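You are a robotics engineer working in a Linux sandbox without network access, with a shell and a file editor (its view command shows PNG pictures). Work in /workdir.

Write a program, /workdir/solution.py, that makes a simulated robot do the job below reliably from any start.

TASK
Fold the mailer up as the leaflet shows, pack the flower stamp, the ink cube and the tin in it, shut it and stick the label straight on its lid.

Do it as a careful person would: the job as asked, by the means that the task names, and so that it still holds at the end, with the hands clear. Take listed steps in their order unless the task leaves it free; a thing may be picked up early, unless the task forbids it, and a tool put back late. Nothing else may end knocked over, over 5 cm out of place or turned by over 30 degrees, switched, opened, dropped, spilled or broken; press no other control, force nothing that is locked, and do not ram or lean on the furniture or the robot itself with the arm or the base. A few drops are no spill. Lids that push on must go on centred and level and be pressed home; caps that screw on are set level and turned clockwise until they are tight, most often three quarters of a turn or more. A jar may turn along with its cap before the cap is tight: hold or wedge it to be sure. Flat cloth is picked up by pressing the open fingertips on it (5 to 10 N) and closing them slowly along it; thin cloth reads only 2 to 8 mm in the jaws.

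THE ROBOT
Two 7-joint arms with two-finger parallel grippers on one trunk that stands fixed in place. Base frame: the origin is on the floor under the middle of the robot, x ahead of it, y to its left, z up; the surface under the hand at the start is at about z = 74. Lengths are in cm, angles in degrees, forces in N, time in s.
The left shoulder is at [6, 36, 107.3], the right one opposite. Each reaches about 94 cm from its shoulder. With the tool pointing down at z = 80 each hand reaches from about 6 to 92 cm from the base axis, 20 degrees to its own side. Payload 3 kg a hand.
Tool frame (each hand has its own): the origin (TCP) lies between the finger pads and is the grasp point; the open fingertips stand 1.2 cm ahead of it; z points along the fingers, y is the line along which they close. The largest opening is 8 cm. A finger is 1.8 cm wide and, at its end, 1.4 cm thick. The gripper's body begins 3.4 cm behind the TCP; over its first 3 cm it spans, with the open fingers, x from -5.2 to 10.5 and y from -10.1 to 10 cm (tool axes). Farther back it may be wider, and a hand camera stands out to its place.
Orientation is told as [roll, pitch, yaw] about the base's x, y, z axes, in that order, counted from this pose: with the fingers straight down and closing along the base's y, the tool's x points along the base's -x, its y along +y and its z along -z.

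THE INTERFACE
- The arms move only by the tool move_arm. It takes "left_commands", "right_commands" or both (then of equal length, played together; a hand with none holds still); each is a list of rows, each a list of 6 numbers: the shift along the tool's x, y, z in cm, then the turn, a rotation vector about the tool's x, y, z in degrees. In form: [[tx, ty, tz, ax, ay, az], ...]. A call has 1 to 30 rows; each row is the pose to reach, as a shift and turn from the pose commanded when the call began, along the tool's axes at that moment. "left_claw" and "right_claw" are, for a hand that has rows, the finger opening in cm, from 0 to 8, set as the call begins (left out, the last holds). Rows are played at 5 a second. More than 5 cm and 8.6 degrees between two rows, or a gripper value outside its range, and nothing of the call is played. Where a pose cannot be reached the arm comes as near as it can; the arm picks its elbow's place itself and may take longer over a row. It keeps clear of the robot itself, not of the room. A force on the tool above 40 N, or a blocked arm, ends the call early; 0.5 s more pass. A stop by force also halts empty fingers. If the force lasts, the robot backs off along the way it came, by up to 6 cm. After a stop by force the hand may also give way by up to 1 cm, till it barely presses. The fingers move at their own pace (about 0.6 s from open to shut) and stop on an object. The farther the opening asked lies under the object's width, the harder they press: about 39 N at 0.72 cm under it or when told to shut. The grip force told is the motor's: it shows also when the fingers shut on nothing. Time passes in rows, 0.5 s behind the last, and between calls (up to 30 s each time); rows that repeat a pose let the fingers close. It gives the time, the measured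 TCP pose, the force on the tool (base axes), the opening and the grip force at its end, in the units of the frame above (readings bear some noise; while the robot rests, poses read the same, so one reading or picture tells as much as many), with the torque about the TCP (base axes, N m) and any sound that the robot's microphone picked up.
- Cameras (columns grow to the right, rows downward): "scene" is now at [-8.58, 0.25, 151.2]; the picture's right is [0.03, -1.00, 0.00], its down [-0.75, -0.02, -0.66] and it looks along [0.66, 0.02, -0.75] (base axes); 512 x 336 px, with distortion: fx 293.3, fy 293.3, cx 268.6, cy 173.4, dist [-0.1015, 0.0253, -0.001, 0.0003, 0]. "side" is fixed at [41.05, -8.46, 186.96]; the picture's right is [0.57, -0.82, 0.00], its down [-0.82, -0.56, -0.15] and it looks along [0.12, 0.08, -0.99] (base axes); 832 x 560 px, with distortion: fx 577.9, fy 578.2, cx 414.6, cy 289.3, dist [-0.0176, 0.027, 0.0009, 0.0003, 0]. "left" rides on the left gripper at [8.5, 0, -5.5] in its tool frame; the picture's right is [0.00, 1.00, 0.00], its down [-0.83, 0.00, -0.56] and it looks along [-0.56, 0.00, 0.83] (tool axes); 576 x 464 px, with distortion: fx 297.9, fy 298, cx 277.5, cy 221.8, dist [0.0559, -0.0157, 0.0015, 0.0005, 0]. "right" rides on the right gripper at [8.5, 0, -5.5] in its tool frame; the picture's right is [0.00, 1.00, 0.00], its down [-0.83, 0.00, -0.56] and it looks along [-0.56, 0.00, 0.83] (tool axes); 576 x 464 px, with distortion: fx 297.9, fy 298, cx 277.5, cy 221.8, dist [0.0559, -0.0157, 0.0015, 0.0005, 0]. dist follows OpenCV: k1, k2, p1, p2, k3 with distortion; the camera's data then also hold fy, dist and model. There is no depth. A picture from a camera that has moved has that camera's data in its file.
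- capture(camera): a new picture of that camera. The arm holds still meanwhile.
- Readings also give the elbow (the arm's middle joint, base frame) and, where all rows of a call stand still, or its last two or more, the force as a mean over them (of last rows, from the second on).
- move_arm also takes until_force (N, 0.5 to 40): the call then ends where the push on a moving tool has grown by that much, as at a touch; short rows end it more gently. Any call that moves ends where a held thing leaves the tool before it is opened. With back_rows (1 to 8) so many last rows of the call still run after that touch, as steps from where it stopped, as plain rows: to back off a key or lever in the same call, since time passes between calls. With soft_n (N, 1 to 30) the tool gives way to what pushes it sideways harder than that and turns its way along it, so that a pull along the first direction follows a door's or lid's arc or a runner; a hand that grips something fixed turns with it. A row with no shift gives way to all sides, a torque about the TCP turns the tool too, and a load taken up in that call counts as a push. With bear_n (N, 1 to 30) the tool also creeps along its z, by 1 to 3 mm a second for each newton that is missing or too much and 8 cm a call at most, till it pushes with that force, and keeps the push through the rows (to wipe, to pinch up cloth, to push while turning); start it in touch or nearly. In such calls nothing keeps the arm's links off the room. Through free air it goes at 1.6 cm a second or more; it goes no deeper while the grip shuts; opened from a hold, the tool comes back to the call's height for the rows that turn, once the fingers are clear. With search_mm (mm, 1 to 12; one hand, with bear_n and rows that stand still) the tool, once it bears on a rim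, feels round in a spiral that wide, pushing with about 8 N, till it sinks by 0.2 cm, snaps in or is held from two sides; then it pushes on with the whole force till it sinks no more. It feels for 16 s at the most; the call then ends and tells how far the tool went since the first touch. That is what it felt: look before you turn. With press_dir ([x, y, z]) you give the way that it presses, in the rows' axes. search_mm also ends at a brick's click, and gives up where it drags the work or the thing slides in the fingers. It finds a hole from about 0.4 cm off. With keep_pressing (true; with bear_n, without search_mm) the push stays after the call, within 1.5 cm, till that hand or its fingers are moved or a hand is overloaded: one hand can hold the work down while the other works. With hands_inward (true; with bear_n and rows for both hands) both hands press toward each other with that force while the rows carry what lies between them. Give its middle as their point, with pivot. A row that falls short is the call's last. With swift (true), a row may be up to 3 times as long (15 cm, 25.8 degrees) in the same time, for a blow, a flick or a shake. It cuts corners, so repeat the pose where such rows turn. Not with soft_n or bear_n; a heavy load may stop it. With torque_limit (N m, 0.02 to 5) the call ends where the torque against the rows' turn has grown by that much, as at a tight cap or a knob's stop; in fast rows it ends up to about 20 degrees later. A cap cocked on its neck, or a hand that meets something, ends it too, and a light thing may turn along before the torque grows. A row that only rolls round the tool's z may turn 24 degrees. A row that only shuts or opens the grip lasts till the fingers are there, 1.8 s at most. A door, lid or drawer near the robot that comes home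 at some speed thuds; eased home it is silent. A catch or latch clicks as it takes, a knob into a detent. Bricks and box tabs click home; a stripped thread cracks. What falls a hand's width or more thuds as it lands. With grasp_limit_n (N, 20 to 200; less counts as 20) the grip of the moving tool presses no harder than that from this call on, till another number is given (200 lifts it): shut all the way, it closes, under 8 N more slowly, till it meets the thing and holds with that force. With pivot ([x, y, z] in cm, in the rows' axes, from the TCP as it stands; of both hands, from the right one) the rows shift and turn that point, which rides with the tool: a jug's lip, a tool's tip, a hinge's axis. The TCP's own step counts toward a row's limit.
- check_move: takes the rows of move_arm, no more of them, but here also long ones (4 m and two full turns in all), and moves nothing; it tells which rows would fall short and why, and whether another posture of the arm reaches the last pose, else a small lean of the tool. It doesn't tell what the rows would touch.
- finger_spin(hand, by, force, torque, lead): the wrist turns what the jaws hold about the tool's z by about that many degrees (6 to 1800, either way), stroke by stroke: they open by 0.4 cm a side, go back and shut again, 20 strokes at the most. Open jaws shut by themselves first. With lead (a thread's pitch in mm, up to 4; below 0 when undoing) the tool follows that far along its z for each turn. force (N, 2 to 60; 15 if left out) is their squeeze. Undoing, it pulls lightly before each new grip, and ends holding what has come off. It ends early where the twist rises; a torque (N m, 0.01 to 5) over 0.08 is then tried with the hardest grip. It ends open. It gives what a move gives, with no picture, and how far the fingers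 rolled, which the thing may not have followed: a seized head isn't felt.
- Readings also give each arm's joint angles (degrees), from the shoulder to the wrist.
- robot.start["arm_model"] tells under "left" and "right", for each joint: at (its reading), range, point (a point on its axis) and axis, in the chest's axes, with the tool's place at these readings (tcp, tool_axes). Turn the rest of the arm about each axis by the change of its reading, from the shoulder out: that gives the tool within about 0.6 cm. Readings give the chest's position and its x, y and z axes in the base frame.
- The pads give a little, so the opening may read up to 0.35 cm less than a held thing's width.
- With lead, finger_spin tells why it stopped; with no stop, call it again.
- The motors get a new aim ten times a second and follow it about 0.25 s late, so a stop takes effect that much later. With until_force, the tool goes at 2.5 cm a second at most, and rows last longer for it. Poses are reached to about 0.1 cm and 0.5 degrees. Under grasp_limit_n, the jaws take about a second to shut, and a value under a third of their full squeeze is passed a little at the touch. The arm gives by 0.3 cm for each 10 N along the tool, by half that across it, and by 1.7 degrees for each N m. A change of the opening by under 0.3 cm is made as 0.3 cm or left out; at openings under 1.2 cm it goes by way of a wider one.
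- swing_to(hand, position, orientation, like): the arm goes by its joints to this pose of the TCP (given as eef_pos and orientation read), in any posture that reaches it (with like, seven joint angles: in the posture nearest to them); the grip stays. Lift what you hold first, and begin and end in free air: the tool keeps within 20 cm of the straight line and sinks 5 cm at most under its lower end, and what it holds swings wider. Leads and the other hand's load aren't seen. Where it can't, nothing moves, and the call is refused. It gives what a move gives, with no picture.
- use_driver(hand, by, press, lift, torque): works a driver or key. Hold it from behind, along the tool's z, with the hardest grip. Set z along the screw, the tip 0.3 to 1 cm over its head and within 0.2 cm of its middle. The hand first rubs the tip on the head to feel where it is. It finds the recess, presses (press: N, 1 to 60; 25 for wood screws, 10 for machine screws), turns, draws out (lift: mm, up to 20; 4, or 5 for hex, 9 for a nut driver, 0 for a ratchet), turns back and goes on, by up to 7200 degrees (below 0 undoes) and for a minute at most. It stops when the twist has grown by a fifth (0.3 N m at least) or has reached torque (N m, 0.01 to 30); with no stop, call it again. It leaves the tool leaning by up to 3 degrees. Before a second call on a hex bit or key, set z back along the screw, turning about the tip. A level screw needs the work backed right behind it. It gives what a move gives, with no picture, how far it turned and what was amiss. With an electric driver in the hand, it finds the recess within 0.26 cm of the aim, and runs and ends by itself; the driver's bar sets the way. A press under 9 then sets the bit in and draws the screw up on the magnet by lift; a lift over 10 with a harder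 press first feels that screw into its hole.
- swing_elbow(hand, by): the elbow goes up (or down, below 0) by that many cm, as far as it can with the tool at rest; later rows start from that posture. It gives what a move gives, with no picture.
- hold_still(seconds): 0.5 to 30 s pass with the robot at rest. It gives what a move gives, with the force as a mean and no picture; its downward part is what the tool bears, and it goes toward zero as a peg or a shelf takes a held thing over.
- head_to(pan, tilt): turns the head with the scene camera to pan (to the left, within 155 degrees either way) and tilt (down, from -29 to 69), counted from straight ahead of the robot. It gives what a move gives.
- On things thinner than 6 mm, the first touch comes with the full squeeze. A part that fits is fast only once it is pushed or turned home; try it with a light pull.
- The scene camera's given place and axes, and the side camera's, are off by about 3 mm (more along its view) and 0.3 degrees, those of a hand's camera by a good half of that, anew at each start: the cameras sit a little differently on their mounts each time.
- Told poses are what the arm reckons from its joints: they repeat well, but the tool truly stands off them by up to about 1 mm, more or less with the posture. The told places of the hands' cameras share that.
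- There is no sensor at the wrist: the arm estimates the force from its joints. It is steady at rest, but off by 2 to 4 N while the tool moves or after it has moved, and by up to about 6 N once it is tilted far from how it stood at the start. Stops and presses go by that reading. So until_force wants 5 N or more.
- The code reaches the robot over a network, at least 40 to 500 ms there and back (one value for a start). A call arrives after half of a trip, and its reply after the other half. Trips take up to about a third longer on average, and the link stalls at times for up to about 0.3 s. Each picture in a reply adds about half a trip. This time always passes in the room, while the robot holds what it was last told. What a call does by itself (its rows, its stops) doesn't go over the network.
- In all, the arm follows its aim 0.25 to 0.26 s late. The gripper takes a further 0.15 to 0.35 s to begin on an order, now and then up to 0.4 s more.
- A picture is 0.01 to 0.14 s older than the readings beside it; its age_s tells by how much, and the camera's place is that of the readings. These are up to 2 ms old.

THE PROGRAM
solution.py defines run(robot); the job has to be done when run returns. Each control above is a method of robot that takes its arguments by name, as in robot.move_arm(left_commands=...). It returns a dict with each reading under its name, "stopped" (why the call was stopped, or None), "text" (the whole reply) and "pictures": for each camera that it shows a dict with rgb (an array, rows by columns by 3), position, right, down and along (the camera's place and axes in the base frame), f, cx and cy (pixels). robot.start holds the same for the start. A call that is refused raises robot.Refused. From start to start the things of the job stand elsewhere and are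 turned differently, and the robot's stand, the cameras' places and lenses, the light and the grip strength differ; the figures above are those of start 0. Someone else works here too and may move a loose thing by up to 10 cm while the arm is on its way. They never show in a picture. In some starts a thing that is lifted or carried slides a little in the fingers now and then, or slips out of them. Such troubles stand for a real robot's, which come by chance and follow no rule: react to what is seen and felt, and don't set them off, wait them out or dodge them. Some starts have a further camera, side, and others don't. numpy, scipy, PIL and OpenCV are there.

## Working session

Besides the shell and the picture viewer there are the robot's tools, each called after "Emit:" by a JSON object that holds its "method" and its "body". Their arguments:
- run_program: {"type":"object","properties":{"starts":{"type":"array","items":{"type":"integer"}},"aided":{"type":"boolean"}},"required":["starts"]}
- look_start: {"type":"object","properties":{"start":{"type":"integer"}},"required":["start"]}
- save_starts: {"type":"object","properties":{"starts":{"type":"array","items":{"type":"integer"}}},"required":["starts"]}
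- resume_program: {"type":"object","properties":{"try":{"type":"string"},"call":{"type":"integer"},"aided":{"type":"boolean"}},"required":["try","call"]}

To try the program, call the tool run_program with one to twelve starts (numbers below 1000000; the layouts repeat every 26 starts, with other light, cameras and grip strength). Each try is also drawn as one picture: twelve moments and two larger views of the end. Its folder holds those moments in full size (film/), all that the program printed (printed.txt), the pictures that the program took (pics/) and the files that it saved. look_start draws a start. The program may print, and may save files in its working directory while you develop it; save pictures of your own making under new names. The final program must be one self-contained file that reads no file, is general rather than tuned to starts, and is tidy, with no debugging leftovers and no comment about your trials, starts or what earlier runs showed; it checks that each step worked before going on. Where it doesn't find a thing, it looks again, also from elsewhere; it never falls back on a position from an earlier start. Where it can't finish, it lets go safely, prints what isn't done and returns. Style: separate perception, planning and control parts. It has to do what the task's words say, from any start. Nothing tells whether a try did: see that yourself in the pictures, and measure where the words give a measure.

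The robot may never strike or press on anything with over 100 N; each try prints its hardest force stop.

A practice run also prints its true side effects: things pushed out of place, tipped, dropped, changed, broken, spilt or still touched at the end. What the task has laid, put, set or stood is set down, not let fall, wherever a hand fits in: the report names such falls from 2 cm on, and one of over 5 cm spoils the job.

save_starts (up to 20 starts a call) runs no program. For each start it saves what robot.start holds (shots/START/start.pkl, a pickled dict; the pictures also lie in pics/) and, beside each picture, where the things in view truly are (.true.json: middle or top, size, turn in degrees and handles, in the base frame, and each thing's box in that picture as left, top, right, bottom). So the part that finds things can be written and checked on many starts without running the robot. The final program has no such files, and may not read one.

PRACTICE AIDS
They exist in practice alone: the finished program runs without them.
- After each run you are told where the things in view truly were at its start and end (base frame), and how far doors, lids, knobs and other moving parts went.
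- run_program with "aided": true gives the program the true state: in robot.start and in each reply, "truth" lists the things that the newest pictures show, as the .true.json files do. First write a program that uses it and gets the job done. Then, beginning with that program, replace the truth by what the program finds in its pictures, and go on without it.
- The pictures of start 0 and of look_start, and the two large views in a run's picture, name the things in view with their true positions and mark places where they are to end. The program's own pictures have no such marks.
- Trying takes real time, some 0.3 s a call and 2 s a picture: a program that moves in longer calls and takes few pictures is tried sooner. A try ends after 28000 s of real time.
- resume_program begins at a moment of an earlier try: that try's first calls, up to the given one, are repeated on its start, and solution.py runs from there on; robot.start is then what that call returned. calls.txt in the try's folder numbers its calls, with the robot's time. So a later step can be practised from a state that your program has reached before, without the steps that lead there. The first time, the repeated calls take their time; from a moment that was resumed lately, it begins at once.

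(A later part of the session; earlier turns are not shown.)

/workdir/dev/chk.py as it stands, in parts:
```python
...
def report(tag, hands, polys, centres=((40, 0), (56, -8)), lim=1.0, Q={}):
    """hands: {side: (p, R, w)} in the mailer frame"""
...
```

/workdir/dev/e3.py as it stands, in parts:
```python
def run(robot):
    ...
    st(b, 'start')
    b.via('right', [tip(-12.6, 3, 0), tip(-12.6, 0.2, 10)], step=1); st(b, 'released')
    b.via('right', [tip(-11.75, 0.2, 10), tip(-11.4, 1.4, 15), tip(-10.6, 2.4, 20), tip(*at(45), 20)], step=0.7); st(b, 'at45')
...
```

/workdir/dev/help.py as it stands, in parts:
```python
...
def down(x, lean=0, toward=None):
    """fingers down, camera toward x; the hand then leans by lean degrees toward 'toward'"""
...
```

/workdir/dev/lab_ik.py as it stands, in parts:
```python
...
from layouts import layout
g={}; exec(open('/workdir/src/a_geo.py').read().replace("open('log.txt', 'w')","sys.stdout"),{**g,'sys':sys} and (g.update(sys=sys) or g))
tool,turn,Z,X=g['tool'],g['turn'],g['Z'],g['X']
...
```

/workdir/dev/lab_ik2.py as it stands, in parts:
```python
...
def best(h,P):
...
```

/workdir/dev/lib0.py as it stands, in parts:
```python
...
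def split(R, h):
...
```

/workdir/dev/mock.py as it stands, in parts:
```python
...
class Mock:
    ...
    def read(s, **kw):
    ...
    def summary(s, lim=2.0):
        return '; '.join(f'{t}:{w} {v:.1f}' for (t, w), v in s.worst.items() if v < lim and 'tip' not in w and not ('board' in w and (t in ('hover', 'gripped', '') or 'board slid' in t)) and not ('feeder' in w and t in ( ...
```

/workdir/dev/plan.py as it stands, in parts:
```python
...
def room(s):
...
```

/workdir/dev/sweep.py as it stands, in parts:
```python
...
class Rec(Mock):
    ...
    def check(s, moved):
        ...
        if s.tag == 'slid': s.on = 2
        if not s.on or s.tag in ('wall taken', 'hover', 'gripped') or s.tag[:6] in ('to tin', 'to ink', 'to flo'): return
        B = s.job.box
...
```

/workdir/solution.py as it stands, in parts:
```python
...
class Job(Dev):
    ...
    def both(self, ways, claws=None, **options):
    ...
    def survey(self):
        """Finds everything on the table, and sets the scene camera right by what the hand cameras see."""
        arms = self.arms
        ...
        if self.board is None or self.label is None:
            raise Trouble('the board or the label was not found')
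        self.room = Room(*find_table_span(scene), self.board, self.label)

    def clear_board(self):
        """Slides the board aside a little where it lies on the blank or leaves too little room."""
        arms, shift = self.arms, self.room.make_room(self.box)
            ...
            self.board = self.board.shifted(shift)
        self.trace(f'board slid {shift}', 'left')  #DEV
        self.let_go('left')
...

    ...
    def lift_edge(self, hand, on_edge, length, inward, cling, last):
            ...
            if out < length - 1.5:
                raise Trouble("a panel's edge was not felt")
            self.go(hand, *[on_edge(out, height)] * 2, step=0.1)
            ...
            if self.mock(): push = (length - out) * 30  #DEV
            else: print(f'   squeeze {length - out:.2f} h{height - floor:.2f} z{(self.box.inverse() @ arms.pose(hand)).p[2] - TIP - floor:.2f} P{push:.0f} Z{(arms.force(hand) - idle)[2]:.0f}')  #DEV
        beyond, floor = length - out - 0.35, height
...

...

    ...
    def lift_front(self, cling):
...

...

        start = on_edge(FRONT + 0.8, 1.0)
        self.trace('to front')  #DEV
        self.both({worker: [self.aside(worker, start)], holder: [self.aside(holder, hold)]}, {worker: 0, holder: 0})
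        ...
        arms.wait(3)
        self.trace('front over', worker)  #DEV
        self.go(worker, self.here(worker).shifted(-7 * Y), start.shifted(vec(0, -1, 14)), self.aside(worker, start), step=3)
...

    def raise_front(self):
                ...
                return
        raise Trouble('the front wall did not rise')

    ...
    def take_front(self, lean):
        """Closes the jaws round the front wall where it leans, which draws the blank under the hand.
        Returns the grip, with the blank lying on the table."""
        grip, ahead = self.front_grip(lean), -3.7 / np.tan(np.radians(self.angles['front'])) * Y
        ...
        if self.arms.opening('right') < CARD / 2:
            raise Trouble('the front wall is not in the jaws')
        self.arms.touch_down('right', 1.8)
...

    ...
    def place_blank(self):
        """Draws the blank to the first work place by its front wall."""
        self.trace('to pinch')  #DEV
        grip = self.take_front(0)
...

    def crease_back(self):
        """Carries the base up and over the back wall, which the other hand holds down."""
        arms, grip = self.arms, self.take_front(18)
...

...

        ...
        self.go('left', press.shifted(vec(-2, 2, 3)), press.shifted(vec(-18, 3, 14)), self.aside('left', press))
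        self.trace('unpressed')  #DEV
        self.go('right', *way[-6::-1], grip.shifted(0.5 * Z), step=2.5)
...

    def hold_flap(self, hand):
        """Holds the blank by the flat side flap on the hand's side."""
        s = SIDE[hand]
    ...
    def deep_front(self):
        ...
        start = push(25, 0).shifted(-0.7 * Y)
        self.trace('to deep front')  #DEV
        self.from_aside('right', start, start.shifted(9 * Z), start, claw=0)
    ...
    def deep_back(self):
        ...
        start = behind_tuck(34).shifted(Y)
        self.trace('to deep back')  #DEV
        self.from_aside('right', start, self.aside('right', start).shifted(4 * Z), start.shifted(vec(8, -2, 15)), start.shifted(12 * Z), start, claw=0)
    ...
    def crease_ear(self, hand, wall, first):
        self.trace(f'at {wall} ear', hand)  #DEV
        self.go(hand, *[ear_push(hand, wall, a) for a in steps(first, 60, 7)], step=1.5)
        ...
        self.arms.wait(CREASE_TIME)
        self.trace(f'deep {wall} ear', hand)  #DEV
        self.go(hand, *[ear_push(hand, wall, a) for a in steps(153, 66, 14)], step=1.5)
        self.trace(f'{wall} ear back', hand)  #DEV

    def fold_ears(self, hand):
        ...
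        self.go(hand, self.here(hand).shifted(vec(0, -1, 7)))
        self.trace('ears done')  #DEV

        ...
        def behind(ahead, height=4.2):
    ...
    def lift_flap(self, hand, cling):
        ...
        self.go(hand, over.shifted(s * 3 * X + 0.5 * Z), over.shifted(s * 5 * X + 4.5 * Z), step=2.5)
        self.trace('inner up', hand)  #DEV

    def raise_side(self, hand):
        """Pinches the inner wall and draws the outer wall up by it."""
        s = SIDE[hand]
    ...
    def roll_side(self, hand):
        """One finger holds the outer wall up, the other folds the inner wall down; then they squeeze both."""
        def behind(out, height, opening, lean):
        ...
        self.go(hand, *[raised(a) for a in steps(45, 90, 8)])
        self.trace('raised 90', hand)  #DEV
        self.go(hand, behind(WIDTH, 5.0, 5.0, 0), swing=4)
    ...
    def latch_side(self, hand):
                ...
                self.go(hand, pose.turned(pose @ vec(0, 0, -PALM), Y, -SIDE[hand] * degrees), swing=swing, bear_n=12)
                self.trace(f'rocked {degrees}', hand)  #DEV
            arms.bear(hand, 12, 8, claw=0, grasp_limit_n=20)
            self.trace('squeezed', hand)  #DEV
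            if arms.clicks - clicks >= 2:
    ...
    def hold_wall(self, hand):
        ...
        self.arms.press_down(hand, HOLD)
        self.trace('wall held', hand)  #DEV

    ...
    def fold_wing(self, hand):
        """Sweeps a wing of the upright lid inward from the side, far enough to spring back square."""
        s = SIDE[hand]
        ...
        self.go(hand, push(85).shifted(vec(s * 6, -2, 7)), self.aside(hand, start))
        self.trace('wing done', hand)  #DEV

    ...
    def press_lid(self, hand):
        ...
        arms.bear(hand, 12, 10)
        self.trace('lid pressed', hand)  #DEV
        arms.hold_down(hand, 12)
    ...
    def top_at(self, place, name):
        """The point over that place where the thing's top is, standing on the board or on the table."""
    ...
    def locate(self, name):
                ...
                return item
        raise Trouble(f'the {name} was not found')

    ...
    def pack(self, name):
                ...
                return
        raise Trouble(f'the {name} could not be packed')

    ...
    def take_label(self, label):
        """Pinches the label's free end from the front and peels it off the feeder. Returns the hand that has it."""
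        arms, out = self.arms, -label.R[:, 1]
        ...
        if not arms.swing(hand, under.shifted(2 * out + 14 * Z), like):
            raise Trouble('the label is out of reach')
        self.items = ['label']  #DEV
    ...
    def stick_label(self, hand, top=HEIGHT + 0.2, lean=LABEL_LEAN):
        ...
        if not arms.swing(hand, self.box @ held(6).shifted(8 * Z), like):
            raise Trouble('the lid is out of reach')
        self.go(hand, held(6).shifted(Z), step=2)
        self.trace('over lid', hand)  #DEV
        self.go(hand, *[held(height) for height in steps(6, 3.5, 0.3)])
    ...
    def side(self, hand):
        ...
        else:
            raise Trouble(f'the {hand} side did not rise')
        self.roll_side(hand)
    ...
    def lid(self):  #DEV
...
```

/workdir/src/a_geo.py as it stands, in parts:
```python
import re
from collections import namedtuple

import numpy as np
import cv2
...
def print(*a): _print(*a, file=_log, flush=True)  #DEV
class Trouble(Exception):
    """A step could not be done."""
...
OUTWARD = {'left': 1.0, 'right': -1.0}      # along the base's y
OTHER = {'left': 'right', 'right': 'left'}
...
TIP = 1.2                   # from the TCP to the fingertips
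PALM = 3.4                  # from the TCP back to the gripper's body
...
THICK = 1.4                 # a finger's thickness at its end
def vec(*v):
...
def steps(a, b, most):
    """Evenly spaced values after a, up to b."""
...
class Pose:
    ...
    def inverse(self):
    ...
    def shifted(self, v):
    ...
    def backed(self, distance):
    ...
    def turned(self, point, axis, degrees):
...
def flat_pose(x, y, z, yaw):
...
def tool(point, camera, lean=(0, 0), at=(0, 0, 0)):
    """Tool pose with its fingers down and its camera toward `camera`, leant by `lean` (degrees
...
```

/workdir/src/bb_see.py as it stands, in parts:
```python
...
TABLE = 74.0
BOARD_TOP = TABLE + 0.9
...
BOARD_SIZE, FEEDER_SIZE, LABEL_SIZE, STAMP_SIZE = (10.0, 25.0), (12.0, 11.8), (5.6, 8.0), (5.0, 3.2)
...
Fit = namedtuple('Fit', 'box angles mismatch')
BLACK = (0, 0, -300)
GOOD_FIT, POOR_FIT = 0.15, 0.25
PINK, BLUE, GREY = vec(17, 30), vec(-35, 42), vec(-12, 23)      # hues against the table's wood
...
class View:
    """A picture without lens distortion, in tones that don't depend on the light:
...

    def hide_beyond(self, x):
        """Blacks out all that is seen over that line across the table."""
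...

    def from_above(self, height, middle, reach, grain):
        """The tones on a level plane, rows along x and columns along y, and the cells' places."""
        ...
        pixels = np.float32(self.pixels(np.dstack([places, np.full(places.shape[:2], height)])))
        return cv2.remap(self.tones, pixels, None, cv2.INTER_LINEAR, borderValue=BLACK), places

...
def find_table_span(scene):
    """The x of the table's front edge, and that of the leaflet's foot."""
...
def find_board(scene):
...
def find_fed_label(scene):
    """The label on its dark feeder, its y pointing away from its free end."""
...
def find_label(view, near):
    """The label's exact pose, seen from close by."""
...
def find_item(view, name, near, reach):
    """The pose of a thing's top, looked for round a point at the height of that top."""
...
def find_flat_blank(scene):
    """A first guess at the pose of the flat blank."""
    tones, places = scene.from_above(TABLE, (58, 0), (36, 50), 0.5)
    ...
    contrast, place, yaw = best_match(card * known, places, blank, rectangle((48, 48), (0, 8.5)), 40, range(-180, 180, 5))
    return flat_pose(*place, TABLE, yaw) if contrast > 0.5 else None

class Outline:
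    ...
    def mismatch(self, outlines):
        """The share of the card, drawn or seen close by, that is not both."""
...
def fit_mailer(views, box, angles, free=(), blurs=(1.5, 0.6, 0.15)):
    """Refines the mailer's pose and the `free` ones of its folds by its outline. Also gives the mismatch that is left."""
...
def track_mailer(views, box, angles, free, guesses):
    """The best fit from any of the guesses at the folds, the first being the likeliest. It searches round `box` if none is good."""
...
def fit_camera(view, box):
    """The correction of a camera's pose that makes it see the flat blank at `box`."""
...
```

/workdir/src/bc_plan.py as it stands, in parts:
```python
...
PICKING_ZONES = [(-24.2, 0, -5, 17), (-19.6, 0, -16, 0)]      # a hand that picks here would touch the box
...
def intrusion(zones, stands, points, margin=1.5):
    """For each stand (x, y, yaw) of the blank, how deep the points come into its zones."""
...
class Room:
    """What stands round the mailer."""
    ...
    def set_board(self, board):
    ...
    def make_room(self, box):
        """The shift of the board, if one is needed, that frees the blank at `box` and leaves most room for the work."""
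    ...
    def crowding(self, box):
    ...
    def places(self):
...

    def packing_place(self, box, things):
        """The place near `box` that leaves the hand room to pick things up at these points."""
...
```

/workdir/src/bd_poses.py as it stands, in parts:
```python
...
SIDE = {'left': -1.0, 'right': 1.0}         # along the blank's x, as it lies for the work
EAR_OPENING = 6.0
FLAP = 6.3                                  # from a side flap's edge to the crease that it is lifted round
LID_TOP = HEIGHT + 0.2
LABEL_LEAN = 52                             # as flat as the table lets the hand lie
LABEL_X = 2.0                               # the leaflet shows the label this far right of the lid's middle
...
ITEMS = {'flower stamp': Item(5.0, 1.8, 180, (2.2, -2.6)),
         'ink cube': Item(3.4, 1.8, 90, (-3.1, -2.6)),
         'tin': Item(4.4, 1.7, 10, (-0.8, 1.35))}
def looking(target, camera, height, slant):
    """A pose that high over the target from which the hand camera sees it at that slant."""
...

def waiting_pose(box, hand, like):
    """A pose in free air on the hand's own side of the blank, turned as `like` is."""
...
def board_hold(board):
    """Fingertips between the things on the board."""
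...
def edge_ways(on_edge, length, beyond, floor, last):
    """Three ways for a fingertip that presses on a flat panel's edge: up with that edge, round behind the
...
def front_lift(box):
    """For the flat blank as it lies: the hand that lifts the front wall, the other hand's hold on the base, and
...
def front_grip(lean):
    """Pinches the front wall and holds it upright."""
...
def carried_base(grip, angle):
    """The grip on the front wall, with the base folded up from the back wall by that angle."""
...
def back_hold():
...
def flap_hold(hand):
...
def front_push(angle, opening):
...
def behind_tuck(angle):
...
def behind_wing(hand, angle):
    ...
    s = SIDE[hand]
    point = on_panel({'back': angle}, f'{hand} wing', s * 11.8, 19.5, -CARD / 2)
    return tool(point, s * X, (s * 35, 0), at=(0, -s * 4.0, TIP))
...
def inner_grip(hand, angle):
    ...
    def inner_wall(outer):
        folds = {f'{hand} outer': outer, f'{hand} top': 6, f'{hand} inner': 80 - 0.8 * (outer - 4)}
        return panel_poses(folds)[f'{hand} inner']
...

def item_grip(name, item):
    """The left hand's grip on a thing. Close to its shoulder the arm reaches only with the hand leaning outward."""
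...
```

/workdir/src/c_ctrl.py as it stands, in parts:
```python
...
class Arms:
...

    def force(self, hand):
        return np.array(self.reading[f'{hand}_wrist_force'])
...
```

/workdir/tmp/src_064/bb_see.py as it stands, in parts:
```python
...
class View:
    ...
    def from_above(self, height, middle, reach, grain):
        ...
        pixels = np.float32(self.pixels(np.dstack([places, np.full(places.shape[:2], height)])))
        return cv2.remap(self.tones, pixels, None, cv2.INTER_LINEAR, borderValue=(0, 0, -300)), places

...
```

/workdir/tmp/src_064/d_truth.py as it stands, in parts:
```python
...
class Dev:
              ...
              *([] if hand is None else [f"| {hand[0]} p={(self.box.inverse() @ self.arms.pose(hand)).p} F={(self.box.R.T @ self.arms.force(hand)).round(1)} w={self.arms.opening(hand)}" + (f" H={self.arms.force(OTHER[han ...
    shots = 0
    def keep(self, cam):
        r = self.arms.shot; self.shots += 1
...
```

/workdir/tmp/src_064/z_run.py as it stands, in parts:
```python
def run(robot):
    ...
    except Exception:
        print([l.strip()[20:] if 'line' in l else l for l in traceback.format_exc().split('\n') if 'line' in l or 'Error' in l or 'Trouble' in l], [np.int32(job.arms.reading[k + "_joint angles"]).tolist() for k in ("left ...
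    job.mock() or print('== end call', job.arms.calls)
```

View /workdir/tmp/a.png

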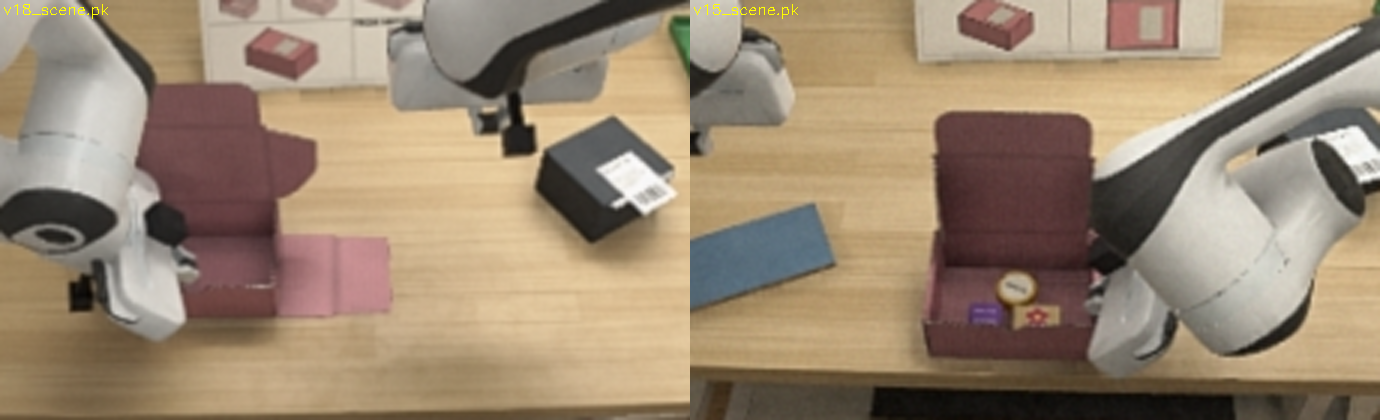

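```bash
cd /workdir; python3 - <<'E'
s=open('src/bb_see.py').read()
a=s.index('    def hide_beyond'); b=s.index('    def from_above')
s=(s[:a]+s[b:]).replace("borderValue=BLACK","borderValue=(0, 0, -300)").replace("BLACK = (0, 0, -300)\n","")
open('src/bb_see.py','w').write(s)
E
cat > src/e_job.py <<'E'


# ---------------------------------------------------------------------------
# Control: the steps of the job
# ---------------------------------------------------------------------------

HOLD = 21.0                 # the force that holds the work down
CREASE_TIME = 6.0           # a fold sets while it is held


class Job(Dev):
    """Poses given to go() are in the blank's frame, which `box` places on the table."""

    def __init__(self, robot):
        self.arms = Arms(robot)
        self.correction = Pose()                # of the scene camera's pose
        self.room = self.board = self.label = None
        self.box, self.angles = None, {}        # the mailer's pose and folds

    # --- Moving

    def go(self, hand, *poses, **options):
        return self.arms.go(hand, *[self.box @ pose for pose in poses], **options)

    def go_both(self, ways, claws=None):
        self.arms.move({hand: [self.box @ pose for pose in way] for hand, way in ways.items()}, claws)

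    def here(self, hand):
        return self.box.inverse() @ self.arms.aim[hand]

    def aside(self, hand, like=None):
        return waiting_pose(self.box, hand, like or self.here(hand))

    def from_aside(self, hand, *poses, **options):
        """Goes through these poses by way of the hand's place aside, where it turns as the last of them is."""
        self.go(hand, self.aside(hand, poses[-1]), **options)
        self.arms.straighten(hand)
        self.go(hand, *poses, **options)

    def let_go(self, hand):
        self.arms.lift_off(hand)
        self.go(hand, self.here(hand).shifted(10 * Z), self.aside(hand))

    def draw_back(self):
        """Lets go of any card in the jaws and takes both hands aside, the one that holds the work down last."""
        for hand in sorted(OUTWARD, key=lambda hand: hand in self.arms.pressing):
            if CARD / 2 < self.arms.opening(hand) < 1.2:
                self.arms.grip(hand, 3, grasp_limit_n=200)
            if self.here(hand).p[2] < 20:
                self.let_go(hand)

    def persist(self, failure, attempt, worked, tries=3):
        """Makes attempts till a check shows that one has worked."""
        for _ in range(tries):
            try:
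                attempt()
            except Trouble:
                self.report()  #DEV
                self.draw_back()
            if worked():
                return
            print('   RETRY', failure)  #DEV
        raise Trouble(failure)

    # --- Looking

    def view(self, camera):
        picture = self.arms.picture(camera)
        self.keep(camera)  #DEV
        return View(picture, self.correction if camera == 'scene' else Pose())

    def seek(self, name, find):
        """Looks for a thing with the scene camera, turning the head if need be."""
        for head in (None, (15, 50), (-15, 50), (0, 54)):
            if head:
                self.arms.turn_head(*head)
            found = find(self.view('scene'))
            if found:
                return found
        raise Trouble(f'the {name} was not found')

    def refit(self, cameras, guesses=({},)):
        """Reads the mailer's pose anew, with the back wall's lean and the folds that are guessed at. Returns the mismatch."""
        if self.mock(): return self.angles.update(guesses[0]) or 0  #DEV
        free = sorted({*guesses[0], *({'back'} & {*self.angles})})
        self.box, self.angles, mismatch = track_mailer([self.view(camera) for camera in cameras], self.box, self.angles, free, guesses)
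        self.compare(free)  #DEV
        return mismatch

    def look(self, *guesses):
        """Looks at the mailer with the scene camera and, if that doesn't show it well, with all cameras."""
        before = self.box, self.angles
        if self.refit(['scene'], guesses or [{}]) > POOR_FIT:
            self.box, self.angles = before
            self.look_round(*guesses)

    def look_round(self, *guesses):
        self.draw_back()
        self.arms.move(side_views(self.box), {hand: 8 for hand in OUTWARD})
        self.refit(['scene', *OUTWARD], guesses or [{}])

    def seen_folded(self, name, least, expected, failed):
        self.look({name: expected}, {name: failed})
        return self.angles[name] > least

    def survey(self):
        """Finds everything on the table, and sets the scene camera right by what the hand cameras see."""
        arms, apart = self.arms, {hand: [tool((55, 40 * sign, 110), sign * Y)] for hand, sign in OUTWARD.items()}
        arms.move(apart)
        if self.mock(): return self.pretend()  #DEV
        blank = self.seek('blank', find_flat_blank)
        arms.move(side_views(blank))
        self.box = fit_mailer([self.view(hand) for hand in OUTWARD], blank, {}).box
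        self.compare()  #DEV
        self.correction = fit_camera(self.view('scene'), self.box)
        arms.move(apart)
        self.board, self.label = self.seek('board', find_board), self.seek('label', find_fed_label)
        self.room = Room(*find_table_span(self.view('scene')), self.board, self.label)

    def see_board(self):
        if self.mock(): return self.room.set_board(self.board)  #DEV
        self.board = find_board(self.view('scene')) or self.board
        self.room.set_board(self.board)

    # --- Making room

    def clear_board(self):
        """Slides the board aside a little where it lies on the blank or leaves too little room."""
        arms, shift = self.arms, self.room.make_room(self.box)
        if not shift.any():
            return
        on_board = board_hold(self.board)
        on_blank = self.box @ tool((4, 0, CARD + 1), self.box.R.T @ -Y, at=(0, 0, TIP))
        arms.move({'left': [on_board.shifted(14 * Z), on_board.shifted(2 * Z)],
                   'right': [on_blank.shifted(14 * Z), on_blank]}, {'left': 6, 'right': 5})
        with suppress(Trouble):
            arms.press_down('right', 20)
            if not arms.go('left', on_board, step=0.5, until_force=9):
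                arms.touch_down('left')
                arms.bear('left', 9, 4)
                arms.shift('left', shift, step=0.4, bear_n=9)
                self.board = self.board.shifted(shift)
        self.trace(f'board slid {shift}', 'left')  #DEV
        self.draw_back()
        self.look()
        self.see_board()

    # --- Holding the work

    def hold_flap(self, hand):
        """Holds the blank by the flat side flap on the hand's side."""
        if hand not in self.arms.pressing:
            hold = flap_hold(hand)
            self.from_aside(hand, hold.shifted(12 * Z), hold, claw=5.5)
            self.arms.press_down(hand, HOLD)

    def hold_wall(self, hand):
        """Holds the box by pressing on the top of a finished side wall."""
        if hand not in self.arms.pressing:
            hold = wall_hold(hand)
            self.from_aside(hand, hold.shifted(vec(SIDE[hand] * 3, -3, 7)), hold, claw=0)
            self.arms.press_down(hand, HOLD)
            self.trace('wall held', hand)  #DEV

    def leave_wall(self, hand):
        if hand in self.arms.pressing:
            self.arms.lift_off(hand)
            self.go(hand, self.here(hand).shifted(vec(SIDE[hand] * 4, -3, 5)), self.aside(hand))

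    def hold_against(self, worker):
        """The other hand holds the work while this one folds its side. The left side is folded first."""
        self.hold_flap('right') if worker == 'left' else self.hold_wall('left')

    def slide_box(self, hand, goal):
        """Draws the box to a new place by a finished side wall."""
        grip = wall_finger(hand, WIDTH - 0.235, 4.6, across=0)
        outside = grip.shifted(vec(SIDE[hand] * 10, -2, 9))
        self.from_aside(hand, outside, grip.shifted(6 * Z), grip, claw=4)
        self.go(hand, grip, grip, grip, claw=0)
        self.trace('wall taken', hand)  #DEV
        if self.arms.opening(hand) < CARD:
            raise Trouble('the side wall is not in the jaws')
        self.arms.go(hand, goal @ grip.shifted(0.1 * Z), goal @ grip, step=2, swing=4)
        self.box = goal
        self.go(hand, grip, grip, grip, claw=4)
        self.go(hand, grip.shifted(6 * Z), outside, self.aside(hand))
        self.trace('slid', hand)  #DEV

    def move_box(self, hand, goal):
        def arrived():
            self.look()
            return self.box.near(goal, 2, 5)

        if not self.box.near(goal, 1.5, 4):
            self.persist('the box could not be moved', lambda: self.slide_box(hand, goal), arrived)

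    # --- Lifting a flat panel

    def feel_edge(self, hand, on_edge, length, inward, force):
        """Slides a fingertip along the table against a flat panel's edge till it pushes with that force.
        Returns how far the aim then lies beyond the edge, and its height."""
        arms = self.arms
        touched = arms.touch_down(hand)         # there is no table beside an edge that overhangs it
        floor = self.here(hand).p[2] - TIP if touched else -0.1
        height, out = floor + 0.05, length + 0.5
        self.go(hand, on_edge(length + 0.8, floor + 0.3), on_edge(length + 0.6, floor + 0.1), *[on_edge(out, height)] * 2)
        idle, push = arms.force(hand), 0
        while push < force:
            told = (self.box.inverse() @ arms.pose(hand)).p[2] - TIP
            height += np.clip(floor + 0.03 - told, -0.04, 0.04) + (0.03 if (arms.force(hand) - idle)[2] > 4 else 0)
            out -= 0.25 if push < 3.5 else 0.15
            if out < length - 1.5:
                raise Trouble("a panel's edge was not felt")
            self.go(hand, *[on_edge(out, height)] * 2, step=0.1)
            push = (idle - arms.force(hand)) @ self.box.R @ inward
            if self.mock(): push = (length - out) * 30  #DEV
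            else: print(f'   squeeze {length - out:.2f} h{height - floor:.2f} z{(self.box.inverse() @ arms.pose(hand)).p[2] - TIP - floor:.2f} P{push:.0f} Z{(arms.force(hand) - idle)[2]:.0f}')  #DEV
        self.trace(f'edge beyond {length - out - 0.35:.2f} floor {height:.2f}', hand)  #DEV
        return length - out - 0.35, height

    def lift_edge(self, hand, up, behind, over):
        """Lifts a panel by the edge that the fingertip clings to, as a fingernail would, then folds it from behind."""
        self.go(hand, *up)
        self.trace('64', hand)  #DEV
        self.go(hand, *behind, step=1.5)
        self.trace('behind', hand)  #DEV
        self.go(hand, *over, step=1.5)

    # --- The front and back walls

    def lift_front(self, force):
        arms, (worker, hold, on_edge) = self.arms, front_lift(self.box)
        holder, start = OTHER[worker], on_edge(FRONT + 0.8, 1.0)
        self.trace('to front')  #DEV
        self.go_both({worker: [self.aside(worker, start)], holder: [self.aside(holder, hold)]}, {worker: 0, holder: 0})
        self.go_both({worker: [start.shifted(vec(0, -2, 13)), start], holder: [hold.shifted(12 * Z), hold]})
        arms.press_down(holder, HOLD)
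        self.lift_edge(worker, *edge_ways(on_edge, FRONT, *self.feel_edge(worker, on_edge, FRONT, Y, force), 104))
        arms.wait(3)
        self.trace('front over', worker)  #DEV
        self.go(worker, self.here(worker).shifted(-7 * Y), start.shifted(vec(0, -1, 14)), self.aside(worker, start), step=3)
        self.let_go(holder)

    def raise_front(self):
        forces = iter((9, 7, 11, 9))
        self.persist('the front wall did not rise', lambda: self.lift_front(next(forces)),
                     lambda: self.seen_folded('front', 40, 55, 10), tries=4)

    def take_front(self, lean):
        """Closes the jaws round the front wall where it leans, which draws the blank under the hand.
        Returns the grip, with the blank lying on the table."""
        grip, ahead = front_grip(lean), -3.7 / np.tan(np.radians(max(self.angles['front'], 40))) * Y
        over = grip.shifted(ahead)
        drawn = min((ahead, ahead / 2, 0 * ahead), key=lambda end: sum(self.room.crowding(self.box @ Pose(v)) for v in (end, end - ahead)))
        low, high = grip.shifted(drawn).backed(-0.7), grip.shifted(drawn + 0.7 * Z)
        self.from_aside('right', over.backed(9), over.backed(4), claw=6)
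        self.go('right', over.backed(-0.7), low, step=2)
        self.go('right', *[low] * 4, grip.shifted(drawn), high, high, high, claw=0)
        self.box = self.box @ Pose(drawn)
        self.trace('pinched', 'right')  #DEV
        if self.arms.opening('right') < CARD / 2:
            raise Trouble('the front wall is not in the jaws')
        self.arms.touch_down('right', 1.8)
        return Pose((*grip.p[:2], self.here('right').p[2]), grip.R)

    def leave_front(self, grip):
        self.go('right', *[grip.shifted(-d * Y) for d in (0, 0.3, 0.7, 1.0, 1.0)], claw=7)
        clear = grip.shifted(-Y).backed(5)
        self.go('right', clear, clear.shifted(vec(3, 0, 5)), self.aside('right', grip))
        self.box = self.box @ Pose(0.7 * Y)

    def draw_blank(self, grip, goal):
        frames = [goal] if self.box.near(goal, 5, 8) else self.room.way(self.box, goal)
        self.arms.go('right', *[frame @ grip.shifted(0.4 * Z) for frame in frames], goal @ grip, step=2.5, swing=6)
        self.box = goal
        self.trace('placed', 'right')  #DEV

    def place_blank(self):
        """Draws the blank to the first work place by its front wall."""
        goal = self.room.places()[0]

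        def attempt():
            self.trace('to pinch')  #DEV
            grip = self.take_front(0)
            self.draw_blank(grip, goal)
            self.leave_front(grip)

        def arrived():
            self.look({'front': 55})
            return self.box.near(goal, 4, 10)

        self.persist('the blank could not be drawn into place', attempt, arrived)
        self.see_board()

    def crease_back(self):
        """Carries the base up and over the back wall, which the other hand holds down."""
        arms, grip, hold = self.arms, self.take_front(18), back_hold()
        self.draw_blank(grip, self.room.places()[0])
        self.from_aside('left', hold.shifted(14 * Z), hold, claw=0)
        arms.press_down('left', 12)
        self.trace('pressed')  #DEV
        way = [carried_base(grip, angle) for angle in steps(0, 114, 7)]
        self.go('right', *way, step=2.5)
        arms.wait(CREASE_TIME)
        self.trace('over', 'right')  #DEV
        self.go('right', *way[-2:-6:-1], step=2.5)
        arms.lift_off('left')
        self.go('left', hold.shifted(vec(-2, 2, 3)), hold.shifted(vec(-18, 3, 14)), self.aside('left', hold))
        self.trace('unpressed')  #DEV
        self.go('right', *way[-6::-1], grip.shifted(0.5 * Z), step=2.5)
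        self.trace('down')  #DEV
        self.leave_front(grip.shifted(0.5 * Z))

    def raise_back(self):
        def risen():
            self.look({'front': 42, 'back': 50}, {'front': 52, 'back': 5})
            return self.angles['back'] > 35

        self.persist('the back wall did not rise', self.crease_back, risen)

    def overfold_front(self):
        """Folds the front wall so far that it springs back to upright."""
        self.hold_flap('left')
        start, away = front_push(25, 0).shifted(-0.7 * Y), front_push(100, 8).shifted(-2 * Y)
        self.trace('to deep front')  #DEV
        self.from_aside('right', start.shifted(9 * Z), start, claw=0)
        self.go('right', *[front_push(a, 0) for a in steps(25, 75, 9)], step=1.5)
        self.go('right', *[front_push(75, opening) for opening in (2, 5, 8, 8)], claw=8)
        self.go('right', *[front_push(a, 8) for a in steps(75, 146, 9)], step=1.5)
        self.arms.wait(CREASE_TIME)
        self.trace('deep front', 'right')  #DEV
        self.go('right', *[front_push(a, 8) for a in steps(146, 100, 12)], away, away.shifted(9 * Z), step=2.5)
        self.go('right', self.aside('right', behind_tuck(34)), claw=0)

    def overfold_back(self):
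        self.hold_flap('left')
        start, free = behind_tuck(34).shifted(Y), behind_tuck(55)
        self.trace('to deep back')  #DEV
        self.from_aside('right', self.aside('right', start).shifted(4 * Z), start.shifted(vec(8, -2, 15)), start.shifted(12 * Z), start, claw=0)
        self.go('right', *[behind_tuck(a) for a in steps(34, 85, 6)], step=3)
        self.go('right', back_push(84), step=2)
        self.trace('B88', 'right')  #DEV
        self.go('right', *[back_push(a) for a in steps(88, 148, 7.5)], step=1.2)
        self.arms.wait(CREASE_TIME)
        self.trace('deep back', 'right')  #DEV
        self.go('right', *[back_push(a) for a in steps(148, 88, 10)], back_push(88).shifted(1.5 * Y), step=1.5)
        self.go('right', behind_tuck(80).shifted(1.5 * Y), free, free.shifted(vec(2, 0, 11)), free.shifted(vec(20, -5, 12)),
                self.aside('right', start))
        self.let_go('left')
        self.trace('away')  #DEV

    def stand_walls(self):
        self.persist('the front wall does not stand', self.overfold_front, lambda: self.seen_folded('front', 60, 85, 45))
        self.angles['front'] = 85
        self.persist('the back wall does not stand', self.overfold_back, lambda: self.seen_folded('back', 72, 85, 52))

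    # --- The ears

    def crease_ear(self, hand, wall):
        self.trace(f'at {wall} ear', hand)  #DEV
        self.go(hand, *[ear_push(hand, wall, a) for a in (*steps(-16, 60, 7), *steps(60, 153, 11))], step=1.5)
        self.arms.wait(CREASE_TIME)
        self.trace(f'deep {wall} ear', hand)  #DEV
        self.go(hand, *[ear_push(hand, wall, a) for a in steps(153, 66, 14)], step=1.5)
        self.trace(f'{wall} ear back', hand)  #DEV

    def crease_ears(self, hand):
        s, back, front = SIDE[hand], ear_push(hand, 'back', -16), ear_push(hand, 'front', -16)
        self.hold_against(hand)
        self.from_aside(hand, back.shifted(vec(s * 4, -1, 11)), back.shifted(vec(s * 3, 0, 4)), claw=EAR_OPENING)
        self.go(hand, back, step=2)
        self.crease_ear(hand, 'back')
        self.go(hand, self.here(hand).shifted(vec(s * 2, -1, 5)), self.here(hand).shifted(vec(s * 2, -6, 8)), front.shifted(8 * Z), front)
        self.crease_ear(hand, 'front')
        self.go(hand, self.here(hand).shifted(vec(0, -1, 7)))
        if hand == 'left':
            self.right_walls(hand)
        self.trace('ears done')  #DEV

    def right_walls(self, hand):
        """Pushes the back and front walls upright again, as long as no side wall holds them."""
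        out, start = SIDE[hand] * X, behind_wing(hand, 62)
        self.go(hand, start.shifted(5 * out + vec(0, -3, 2)), start.shifted(4 * out), start, claw=8)
        self.go(hand, *[behind_wing(hand, a) for a in (80, 93, 93, 93)], step=1.2)
        self.go(hand, behind_wing(hand, 80), behind_wing(hand, 80).shifted(5 * out), step=2)
        self.go(hand, before_front(hand, 3.5, 9), before_front(hand, 3.5), claw=EAR_OPENING)
        self.go(hand, *[before_front(hand, -0.1)] * 3, before_front(hand, 1.5), step=1.2)
        self.go(hand, before_front(hand, 1.5, 10))

    def fold_ears(self, hand):
        ears = f'{hand} front ear', f'{hand} back ear'

        def folded():
            self.look(dict.fromkeys(ears, 90), dict.fromkeys(ears, 20))
            return min(self.angles[ear] for ear in ears) > 50

        self.persist(f'the {hand} ears are not folded in', lambda: self.crease_ears(hand), folded)

    # --- The side walls

    def lift_flap(self, hand, force):
        """Lifts a side flap's inner wall off the table and creases it. The feel of its edge tells the box's place best."""
        s = SIDE[hand]

        def on_edge(out, height):
            return wall_finger(hand, FLAP_EDGE - FLAP + out, height)

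        start = on_edge(FLAP + 0.8, 1.0)
        self.go(hand, start.shifted(12 * Z), start, claw=0)
        ways = edge_ways(on_edge, FLAP, *self.feel_edge(hand, on_edge, FLAP, -s * X, force), 128)
        error = (self.box.inverse() @ self.arms.pose(hand)).p[0] - on_edge(FLAP - 0.23, 0).p[0]
        self.lift_edge(hand, *ways)
        self.arms.wait(1.5)
        self.trace(f'over, felt {error:.2f}', hand)  #DEV
        over = self.here(hand)
        self.go(hand, over.shifted(vec(s * 3, 0, 0.5)), over.shifted(vec(s * 5, 0, 4.5)), step=2.5)
        self.box = self.box @ Pose(np.clip(error, -0.5, 0.5) * X)
        self.trace('inner up', hand)  #DEV

    def draw_side_up(self, hand):
        """Pinches the inner wall and draws the outer wall up by it."""
        grip, top = inner_grip(hand, 4), inner_grip(hand, 88)
        over = grip.shifted(SIDE[hand] * 1.2 * X)
        self.go(hand, over.backed(4.5), over.backed(4.5), claw=7)
        self.go(hand, over, grip, step=2)
        self.go(hand, *[grip] * 4, claw=0, grasp_limit_n=20)
        self.trace('pinched', hand)  #DEV
        if self.arms.opening(hand) < CARD / 2:
            raise Trouble('the inner wall is not in the jaws')
        self.go(hand, *[inner_grip(hand, a) for a in (*steps(4, 30, 4), *steps(30, 88, 6))])
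        self.arms.wait(2)
        self.trace('88', hand)  #DEV
        if self.arms.opening(hand) < CARD / 2:
            raise Trouble('the inner wall slipped out of the jaws')
        self.go(hand, top, top, top, claw=4.8, grasp_limit_n=200)
        self.go(hand, wall_finger(hand, 6.5, 14, 4.8), wall_finger(hand, 13.5, 13.5, 4.8, 20), step=2.5)
        self.trace('free', hand)  #DEV

    def raise_side(self, hand):
        outer, inner, forces = f'{hand} outer', f'{hand} inner', iter((7, 5.5, 9, 7, 11))

        def attempt():
            self.hold_against(hand)
            if self.angles.get(inner, 0) < 45:
                self.lift_flap(hand, next(forces))
            self.draw_side_up(hand)
            self.angles.update({outer: 50, inner: 52})

        def risen():
            if self.angles.get(outer, 0) < 30:
                self.look({outer: 0, inner: 5}, {outer: 0, inner: 66}, {outer: 45, inner: 55})
            return self.angles[outer] >= 30

        self.persist(f'the {hand} side did not rise', attempt, risen, tries=5)

    def roll_side(self, hand):
        """One finger holds the outer wall up, the other folds the inner wall down; then they squeeze both."""
        self.hold_against(hand)
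        self.go(hand, behind_side(hand, 20, 9, 5.0, 40), behind_side(hand, 17, 3.9, 5.0, 40), claw=5.0, step=3, grasp_limit_n=200)
        self.go(hand, side_push(hand, 45), step=1)
        self.go(hand, *[side_push(hand, a) for a in steps(45, 90, 8)])
        self.trace('raised 90', hand)  #DEV
        self.go(hand, behind_side(hand, WIDTH, 5.0, 5.0), swing=4)
        self.trace('upright', hand)  #DEV
        self.go(hand, behind_side(hand, WIDTH, 3.8, 5.0), step=0.4)
        self.trace('down', hand)  #DEV
        for opening, height in ((4.0, 3.2), (3.2, 2.8), (2.4, 2.55), (1.6, 2.4), (0.9, 2.4)):
            self.go(hand, behind_side(hand, WIDTH, height, opening), claw=opening)
        self.trace('rolled', hand)  #DEV
        self.go(hand, behind_side(hand, WIDTH, 1.85, 0.9), step=0.1)

    def rock_side(self, hand, clicks):
        """With the double wall between the fingers, rocks the hand till so many clicks have been heard."""
        arms = self.arms
        arms.bear(hand, 20, 6)
        self.trace('pressed', hand)  #DEV
        for rock in (6, 8, 10):
            arms.bear(hand, 12, 6)
            for degrees, swing in ((rock, 0.4), (-rock, 1.5)):
                pose = self.here(hand)
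                self.go(hand, pose.turned(pose @ vec(0, 0, -PALM), Y, -SIDE[hand] * degrees), swing=swing, bear_n=12)
                self.trace(f'rocked {degrees}', hand)  #DEV
            arms.bear(hand, 12, 8, claw=0, grasp_limit_n=20)
            self.trace('squeezed', hand)  #DEV
            if self.mock(): arms.clicks += 2  #DEV
            if arms.clicks >= clicks:
                break
            arms.bear(hand, 12, 5, claw=0.9)
        self.go(hand, *[self.here(hand)] * 3, claw=3, grasp_limit_n=200)
        arms.lift_off(hand)
        self.go(hand, self.here(hand).shifted(6 * Z), self.here(hand).shifted(vec(SIDE[hand] * 8, -3, 10)), self.aside(hand))
        self.trace('released', hand)  #DEV

    def lock_side(self, hand):
        """Rolls a raised side over its ears till both of its tabs have clicked into the base."""
        outer, top, inner, clicks = f'{hand} outer', f'{hand} top', f'{hand} inner', self.arms.clicks + 2

        def attempt():
            self.roll_side(hand)
            self.rock_side(hand, clicks)

        def locked():
            if self.arms.clicks >= clicks:
                self.angles.update({outer: 90, top: 90, inner: 90, 'front': 88})
                return True
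            self.look({outer: 60, top: 30, inner: 70}, {outer: 90, top: 90, inner: 90})
            return False

        self.persist(f'the {hand} side did not lock', attempt, locked, tries=4)

    def fold_side(self, hand):
        self.fold_ears(hand)
        self.raise_side(hand)
        self.lock_side(hand)
        self.let_go('right') if hand == 'left' else self.leave_wall('left')
        self.look()

    # --- Packing

    def see_item(self, name, near, reach):
        """The pose of a thing's top, as the left hand's camera sees it on the board or on the table."""
        if self.mock(): return self.true_item(name)  #DEV
        view = self.view('left')
        item = find_item(view, name, top_at(near, name, self.board), reach)
        item = item and find_item(view, name, top_at(item.p, name, self.board), 6)
        self.compare_item(name, item)  #DEV
        return item

    def locate(self, name, middle):
        """Looks for a thing outside the box, from over that point and then from other places round it."""
        for shift in ((0, 0), (0, -12), (-10, 6), (8, -6), (0, 12)):
            near = vec(*middle[:2] + shift, BOARD_TOP)
            self.arms.go('left', searching_pose(near, self.box))
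            self.arms.straighten('left')
            item = self.see_item(name, near, 24)
            if item and not over_base(self.box.inverse() @ item.p):
                return item
        return None

    def has(self, name):
        return abs(self.arms.opening('left') - ITEMS[name].width) < 0.6

    def take(self, name, item):
        """Takes a thing by its top, after a last look from close by. Returns whether the jaws have it."""
        arms, clear = self.arms, 10
        for _ in range(4):
            grip = item_grip(name, item)
            arms.go('left', grip.shifted(clear * Z), grip.shifted(5 * Z), grip.shifted(3 * Z), claw=min(ITEMS[name].width + 2.6, 8))
            self.trace('hover', 'left')  #DEV
            expected, item = item, self.see_item(name, item.p, 13)
            if item is None or self.room.crowds_hand(self.box, item):
                break
            if np.linalg.norm(item.p - expected.p) < 0.8:
                grip = grip.shifted(item.p - expected.p)
                if not arms.go('left', grip.shifted(2.2 * Z), grip, step=0.5, until_force=9):
                    arms.go('left', *[grip] * 3, claw=0)
                    self.trace('gripped', 'left')  #DEV
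                    if self.has(name):
                        return True
                    arms.go('left', *[grip] * 3, claw=8)
                break
            clear = 6
            arms.shift('left', 3 * Z)
        arms.shift('left', 8 * Z)
        return False

    def set_in(self, name):
        """Sets the thing in the jaws into the box. Returns the place where it slipped out of them, if it did."""
        low, raised = in_box(name), self.here('left').shifted(3 * Z)
        over = low.shifted(vec(0, -0.8, 6.5))
        past_wing = raised.shifted(min(-25.5 - raised.p[0], 0) * X) if raised.p[1] > -3 else raised

        def carry(*poses, step):
            if self.has(name):
                self.go('left', *poses, step=step, loaded=True)

        carry(raised, past_wing, beside_box(4.5), step=3)
        self.trace('beside', 'left')  #DEV
        self.refit(['scene'])
        carry(beside_box(8.5).shifted(5 * X), Pose((over.p[0], min(over.p[1], -3.5), over.p[2]), over.R), over, step=2.5)
        carry(low.shifted(2 * Z), step=2.5)
        slipped = None if self.has(name) else self.arms.aim['left'].p
        if slipped is None:
            self.go('left', low, step=0.5, until_force=8)
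            self.go('left', *[self.here('left')] * 4, claw=self.arms.opening('left') + 1.0)
        self.trace('opened' if slipped is None else 'SLIPPED', 'left')  #DEV
        self.go('left', self.here('left').shifted(3 * Z), step=1)
        now = self.here('left')
        if now.p[0] > -20 and now.p[1] > -5:
            self.go('left', Pose((*now.p[:2], 9.5), now.R), Pose((now.p[0], -3.5, 11), over.R), step=3)
            self.go('left', beside_box(12))
        return slipped

    def pack_item(self, name):
        slipped = None
        for _ in range(6):
            self.trace('to ' + name)  #DEV
            item = self.locate(name, self.board.p if slipped is None else slipped)
            if item is None:
                if slipped is not None and over_base(self.box.inverse() @ slipped):
                    return          # it slipped over the box and lies nowhere outside it
                raise Trouble(f'the {name} was not found')
            if self.room.crowds_hand(self.box, item):
                self.go('left', self.aside('left').shifted(10 * Z))
                self.move_box('right', self.room.packing_place(self.box, item.p[None, :2]))
            if self.take(name, item):
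                slipped = self.set_in(name)
                if slipped is None:
                    return
        raise Trouble(f'the {name} could not be packed')

    # --- The lid

    def sweep_wing(self, hand):
        """Sweeps a wing of the upright lid inward from the side, far enough to spring back square."""
        s, start, end = SIDE[hand], wing_push(hand, -25), wing_push(hand, 85)
        self.hold_wall(OTHER[hand])
        self.trace('to wing', hand)  #DEV
        self.from_aside(hand, start.shifted(vec(s * 5, -2, 8)), start.shifted(s * 4 * X), start, claw=0)
        self.go(hand, *[wing_push(hand, a) for a in steps(-25, 155, 6)], step=1.5)
        self.arms.wait(CREASE_TIME)
        self.trace('wing 155', hand)  #DEV
        self.go(hand, *[wing_push(hand, a) for a in steps(155, 85, 14)], end.shifted(s * 3 * X), step=1.5)
        self.go(hand, end.shifted(vec(s * 6, -2, 7)), self.aside(hand, start))
        self.leave_wall(OTHER[hand])
        self.trace('wing done', hand)  #DEV

    def fold_wing(self, hand):
        wing = f'{hand} wing'

        def folded():
            self.look_round({wing: 85, 'lid': 0}, {wing: 25, 'lid': 0})
            return self.angles[wing] > 70

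        self.persist(f"the lid's {wing} is not folded in", lambda: self.sweep_wing(hand), folded)

    def tuck_in(self):
        tilt, onto_edge, crease, lower = tuck_ways('left')
        start = tilt[0]
        self.trace('to lid', 'left')  #DEV
        self.from_aside('left', start.shifted(vec(-14, -3, 5)), start.shifted(5 * Z), start, claw=0)
        self.go('left', *tilt[1:])
        self.trace('lid 27', 'left')  #DEV
        self.go('left', *onto_edge, step=0.3, swing=2)
        self.trace('on edge', 'left')  #DEV
        self.go('left', *crease, step=0.5, swing=3)
        self.trace('creased', 'left')  #DEV
        self.go('left', *lower[:5], step=0.6, swing=5)
        self.trace('lid 46', 'left')  #DEV
        for pose in lower[5:]:          # the flap follows the finger a little late
            self.go('left', pose, step=0.5)
            self.trace('lower', 'left')  #DEV

    def press_lid(self):
        """Moves the hand that held the side wall onto the lid and presses it home, while the other lets go of the tuck flap."""
        arms, held, tucking = self.arms, self.here('right'), self.here('left')
        self.go('right', held.shifted(vec(0.3, 0, 1.1)), held.shifted(vec(2.5, 0, 1.7)), step=1)
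        self.go('right', held.shifted(vec(2.5, 2, 5.7)), on_lid('right', 66).shifted(2.5 * Z), on_lid('right', 66), on_lid('right', 74), step=2)
        self.trace('on lid', 'right')  #DEV
        self.go('left', tucking.shifted(-1.5 * Y), tucking.shifted(vec(-2, -3, 0.5)), step=0.7)
        self.go('right', *[on_lid('right', angle) for angle in steps(74, 86, 2)])
        self.trace('lid 86', 'right')  #DEV
        arms.bear('right', 12, 10)
        arms.hold_down('right', 12)
        self.go('left', tool(self.here('left').p + vec(-3, 0, 5), -X), self.aside('left', tucking))
        self.trace('lid pressed', 'right')  #DEV
        self.let_go('right')
        self.trace('shut', 'right')  #DEV

    def shut_lid(self):
        def attempt():
            self.hold_wall('right')
            self.tuck_in()
            self.press_lid()

        def shut():
            self.angles['back'] = 90
            self.look_round({'lid': 90, 'tuck': 90}, {'lid': 68, 'tuck': 105}, {'lid': 45, 'tuck': 55})
            return self.angles['lid'] > 80

        self.persist('the lid does not stay shut', attempt, shut, tries=1)

    # --- The label

    def see_label(self):
        """Looks at the label on its feeder from close by."""
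        for height, slant in ((14, 15), (22, 25), (18, 5)):
            self.arms.go('right', looking(self.label.p, vec(-0.5, -1, 0), height, slant))
            self.arms.straighten('right')
            if self.mock(): return self.true_item('label')  #DEV
            label = find_label(self.view('right'), self.label)
            self.compare_item('label', label)  #DEV
            if label:
                return label
        raise Trouble('the label was not found')

    def peel_label(self, hand, label, joints):
        """Pinches the label's free end from the front and peels it off the feeder."""
        arms, out = self.arms, -label.R[:, 1]
        under, grip = label_pinch(label, -2.6, 0.2), label_pinch(label, -2.6, 0.95)
        arms.grip(hand, 2.6)
        if not arms.swing(hand, under.shifted(2 * out + 14 * Z), joints):
            raise Trouble('the label is out of reach')
        self.items = ['label']; self.trace('swung', hand)  #DEV
        arms.go(hand, under.shifted(3 * out + 2 * Z), under.shifted(2.5 * out), step=2.5)
        arms.go(hand, under, grip, step=0.8)
        self.trace('at label', hand)  #DEV
        arms.go(hand, *[grip] * 4, claw=0)
        self.trace('pinched', hand)  #DEV
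        arms.go(hand, *[label_peel(label, length) for length in steps(0, 5.8, 0.38)])
        arms.shift(hand, 8 * Z, step=2)
        self.trace('peeled', hand); self.snap(hand, 'peeled')  #DEV

    def fetch_label(self):
        """Brings the label over the lid. Returns the hand that has it."""
        for _ in range(3):
            self.go_both({hand: [self.aside(hand)] for hand in OUTWARD})
            label = self.see_label()
            hand, pinching, laying = label_hand(label)
            if hand == 'left':
                self.arms.go('right', tool((50, -62, 108), -X))
            self.peel_label(hand, label, pinching)
            if not self.arms.swing(hand, self.box @ label_laid(6).shifted(8 * Z), laying):
                raise Trouble('the lid is out of reach')
            if self.mock(): return hand  #DEV
            left_behind = find_fed_label(self.view('scene'))
            if not (left_behind and left_behind.near(label, 2, 15)):
                return hand
            print('   RETRY label')  #DEV
        raise Trouble('the label did not come off its feeder')

    def lay_label(self, hand):
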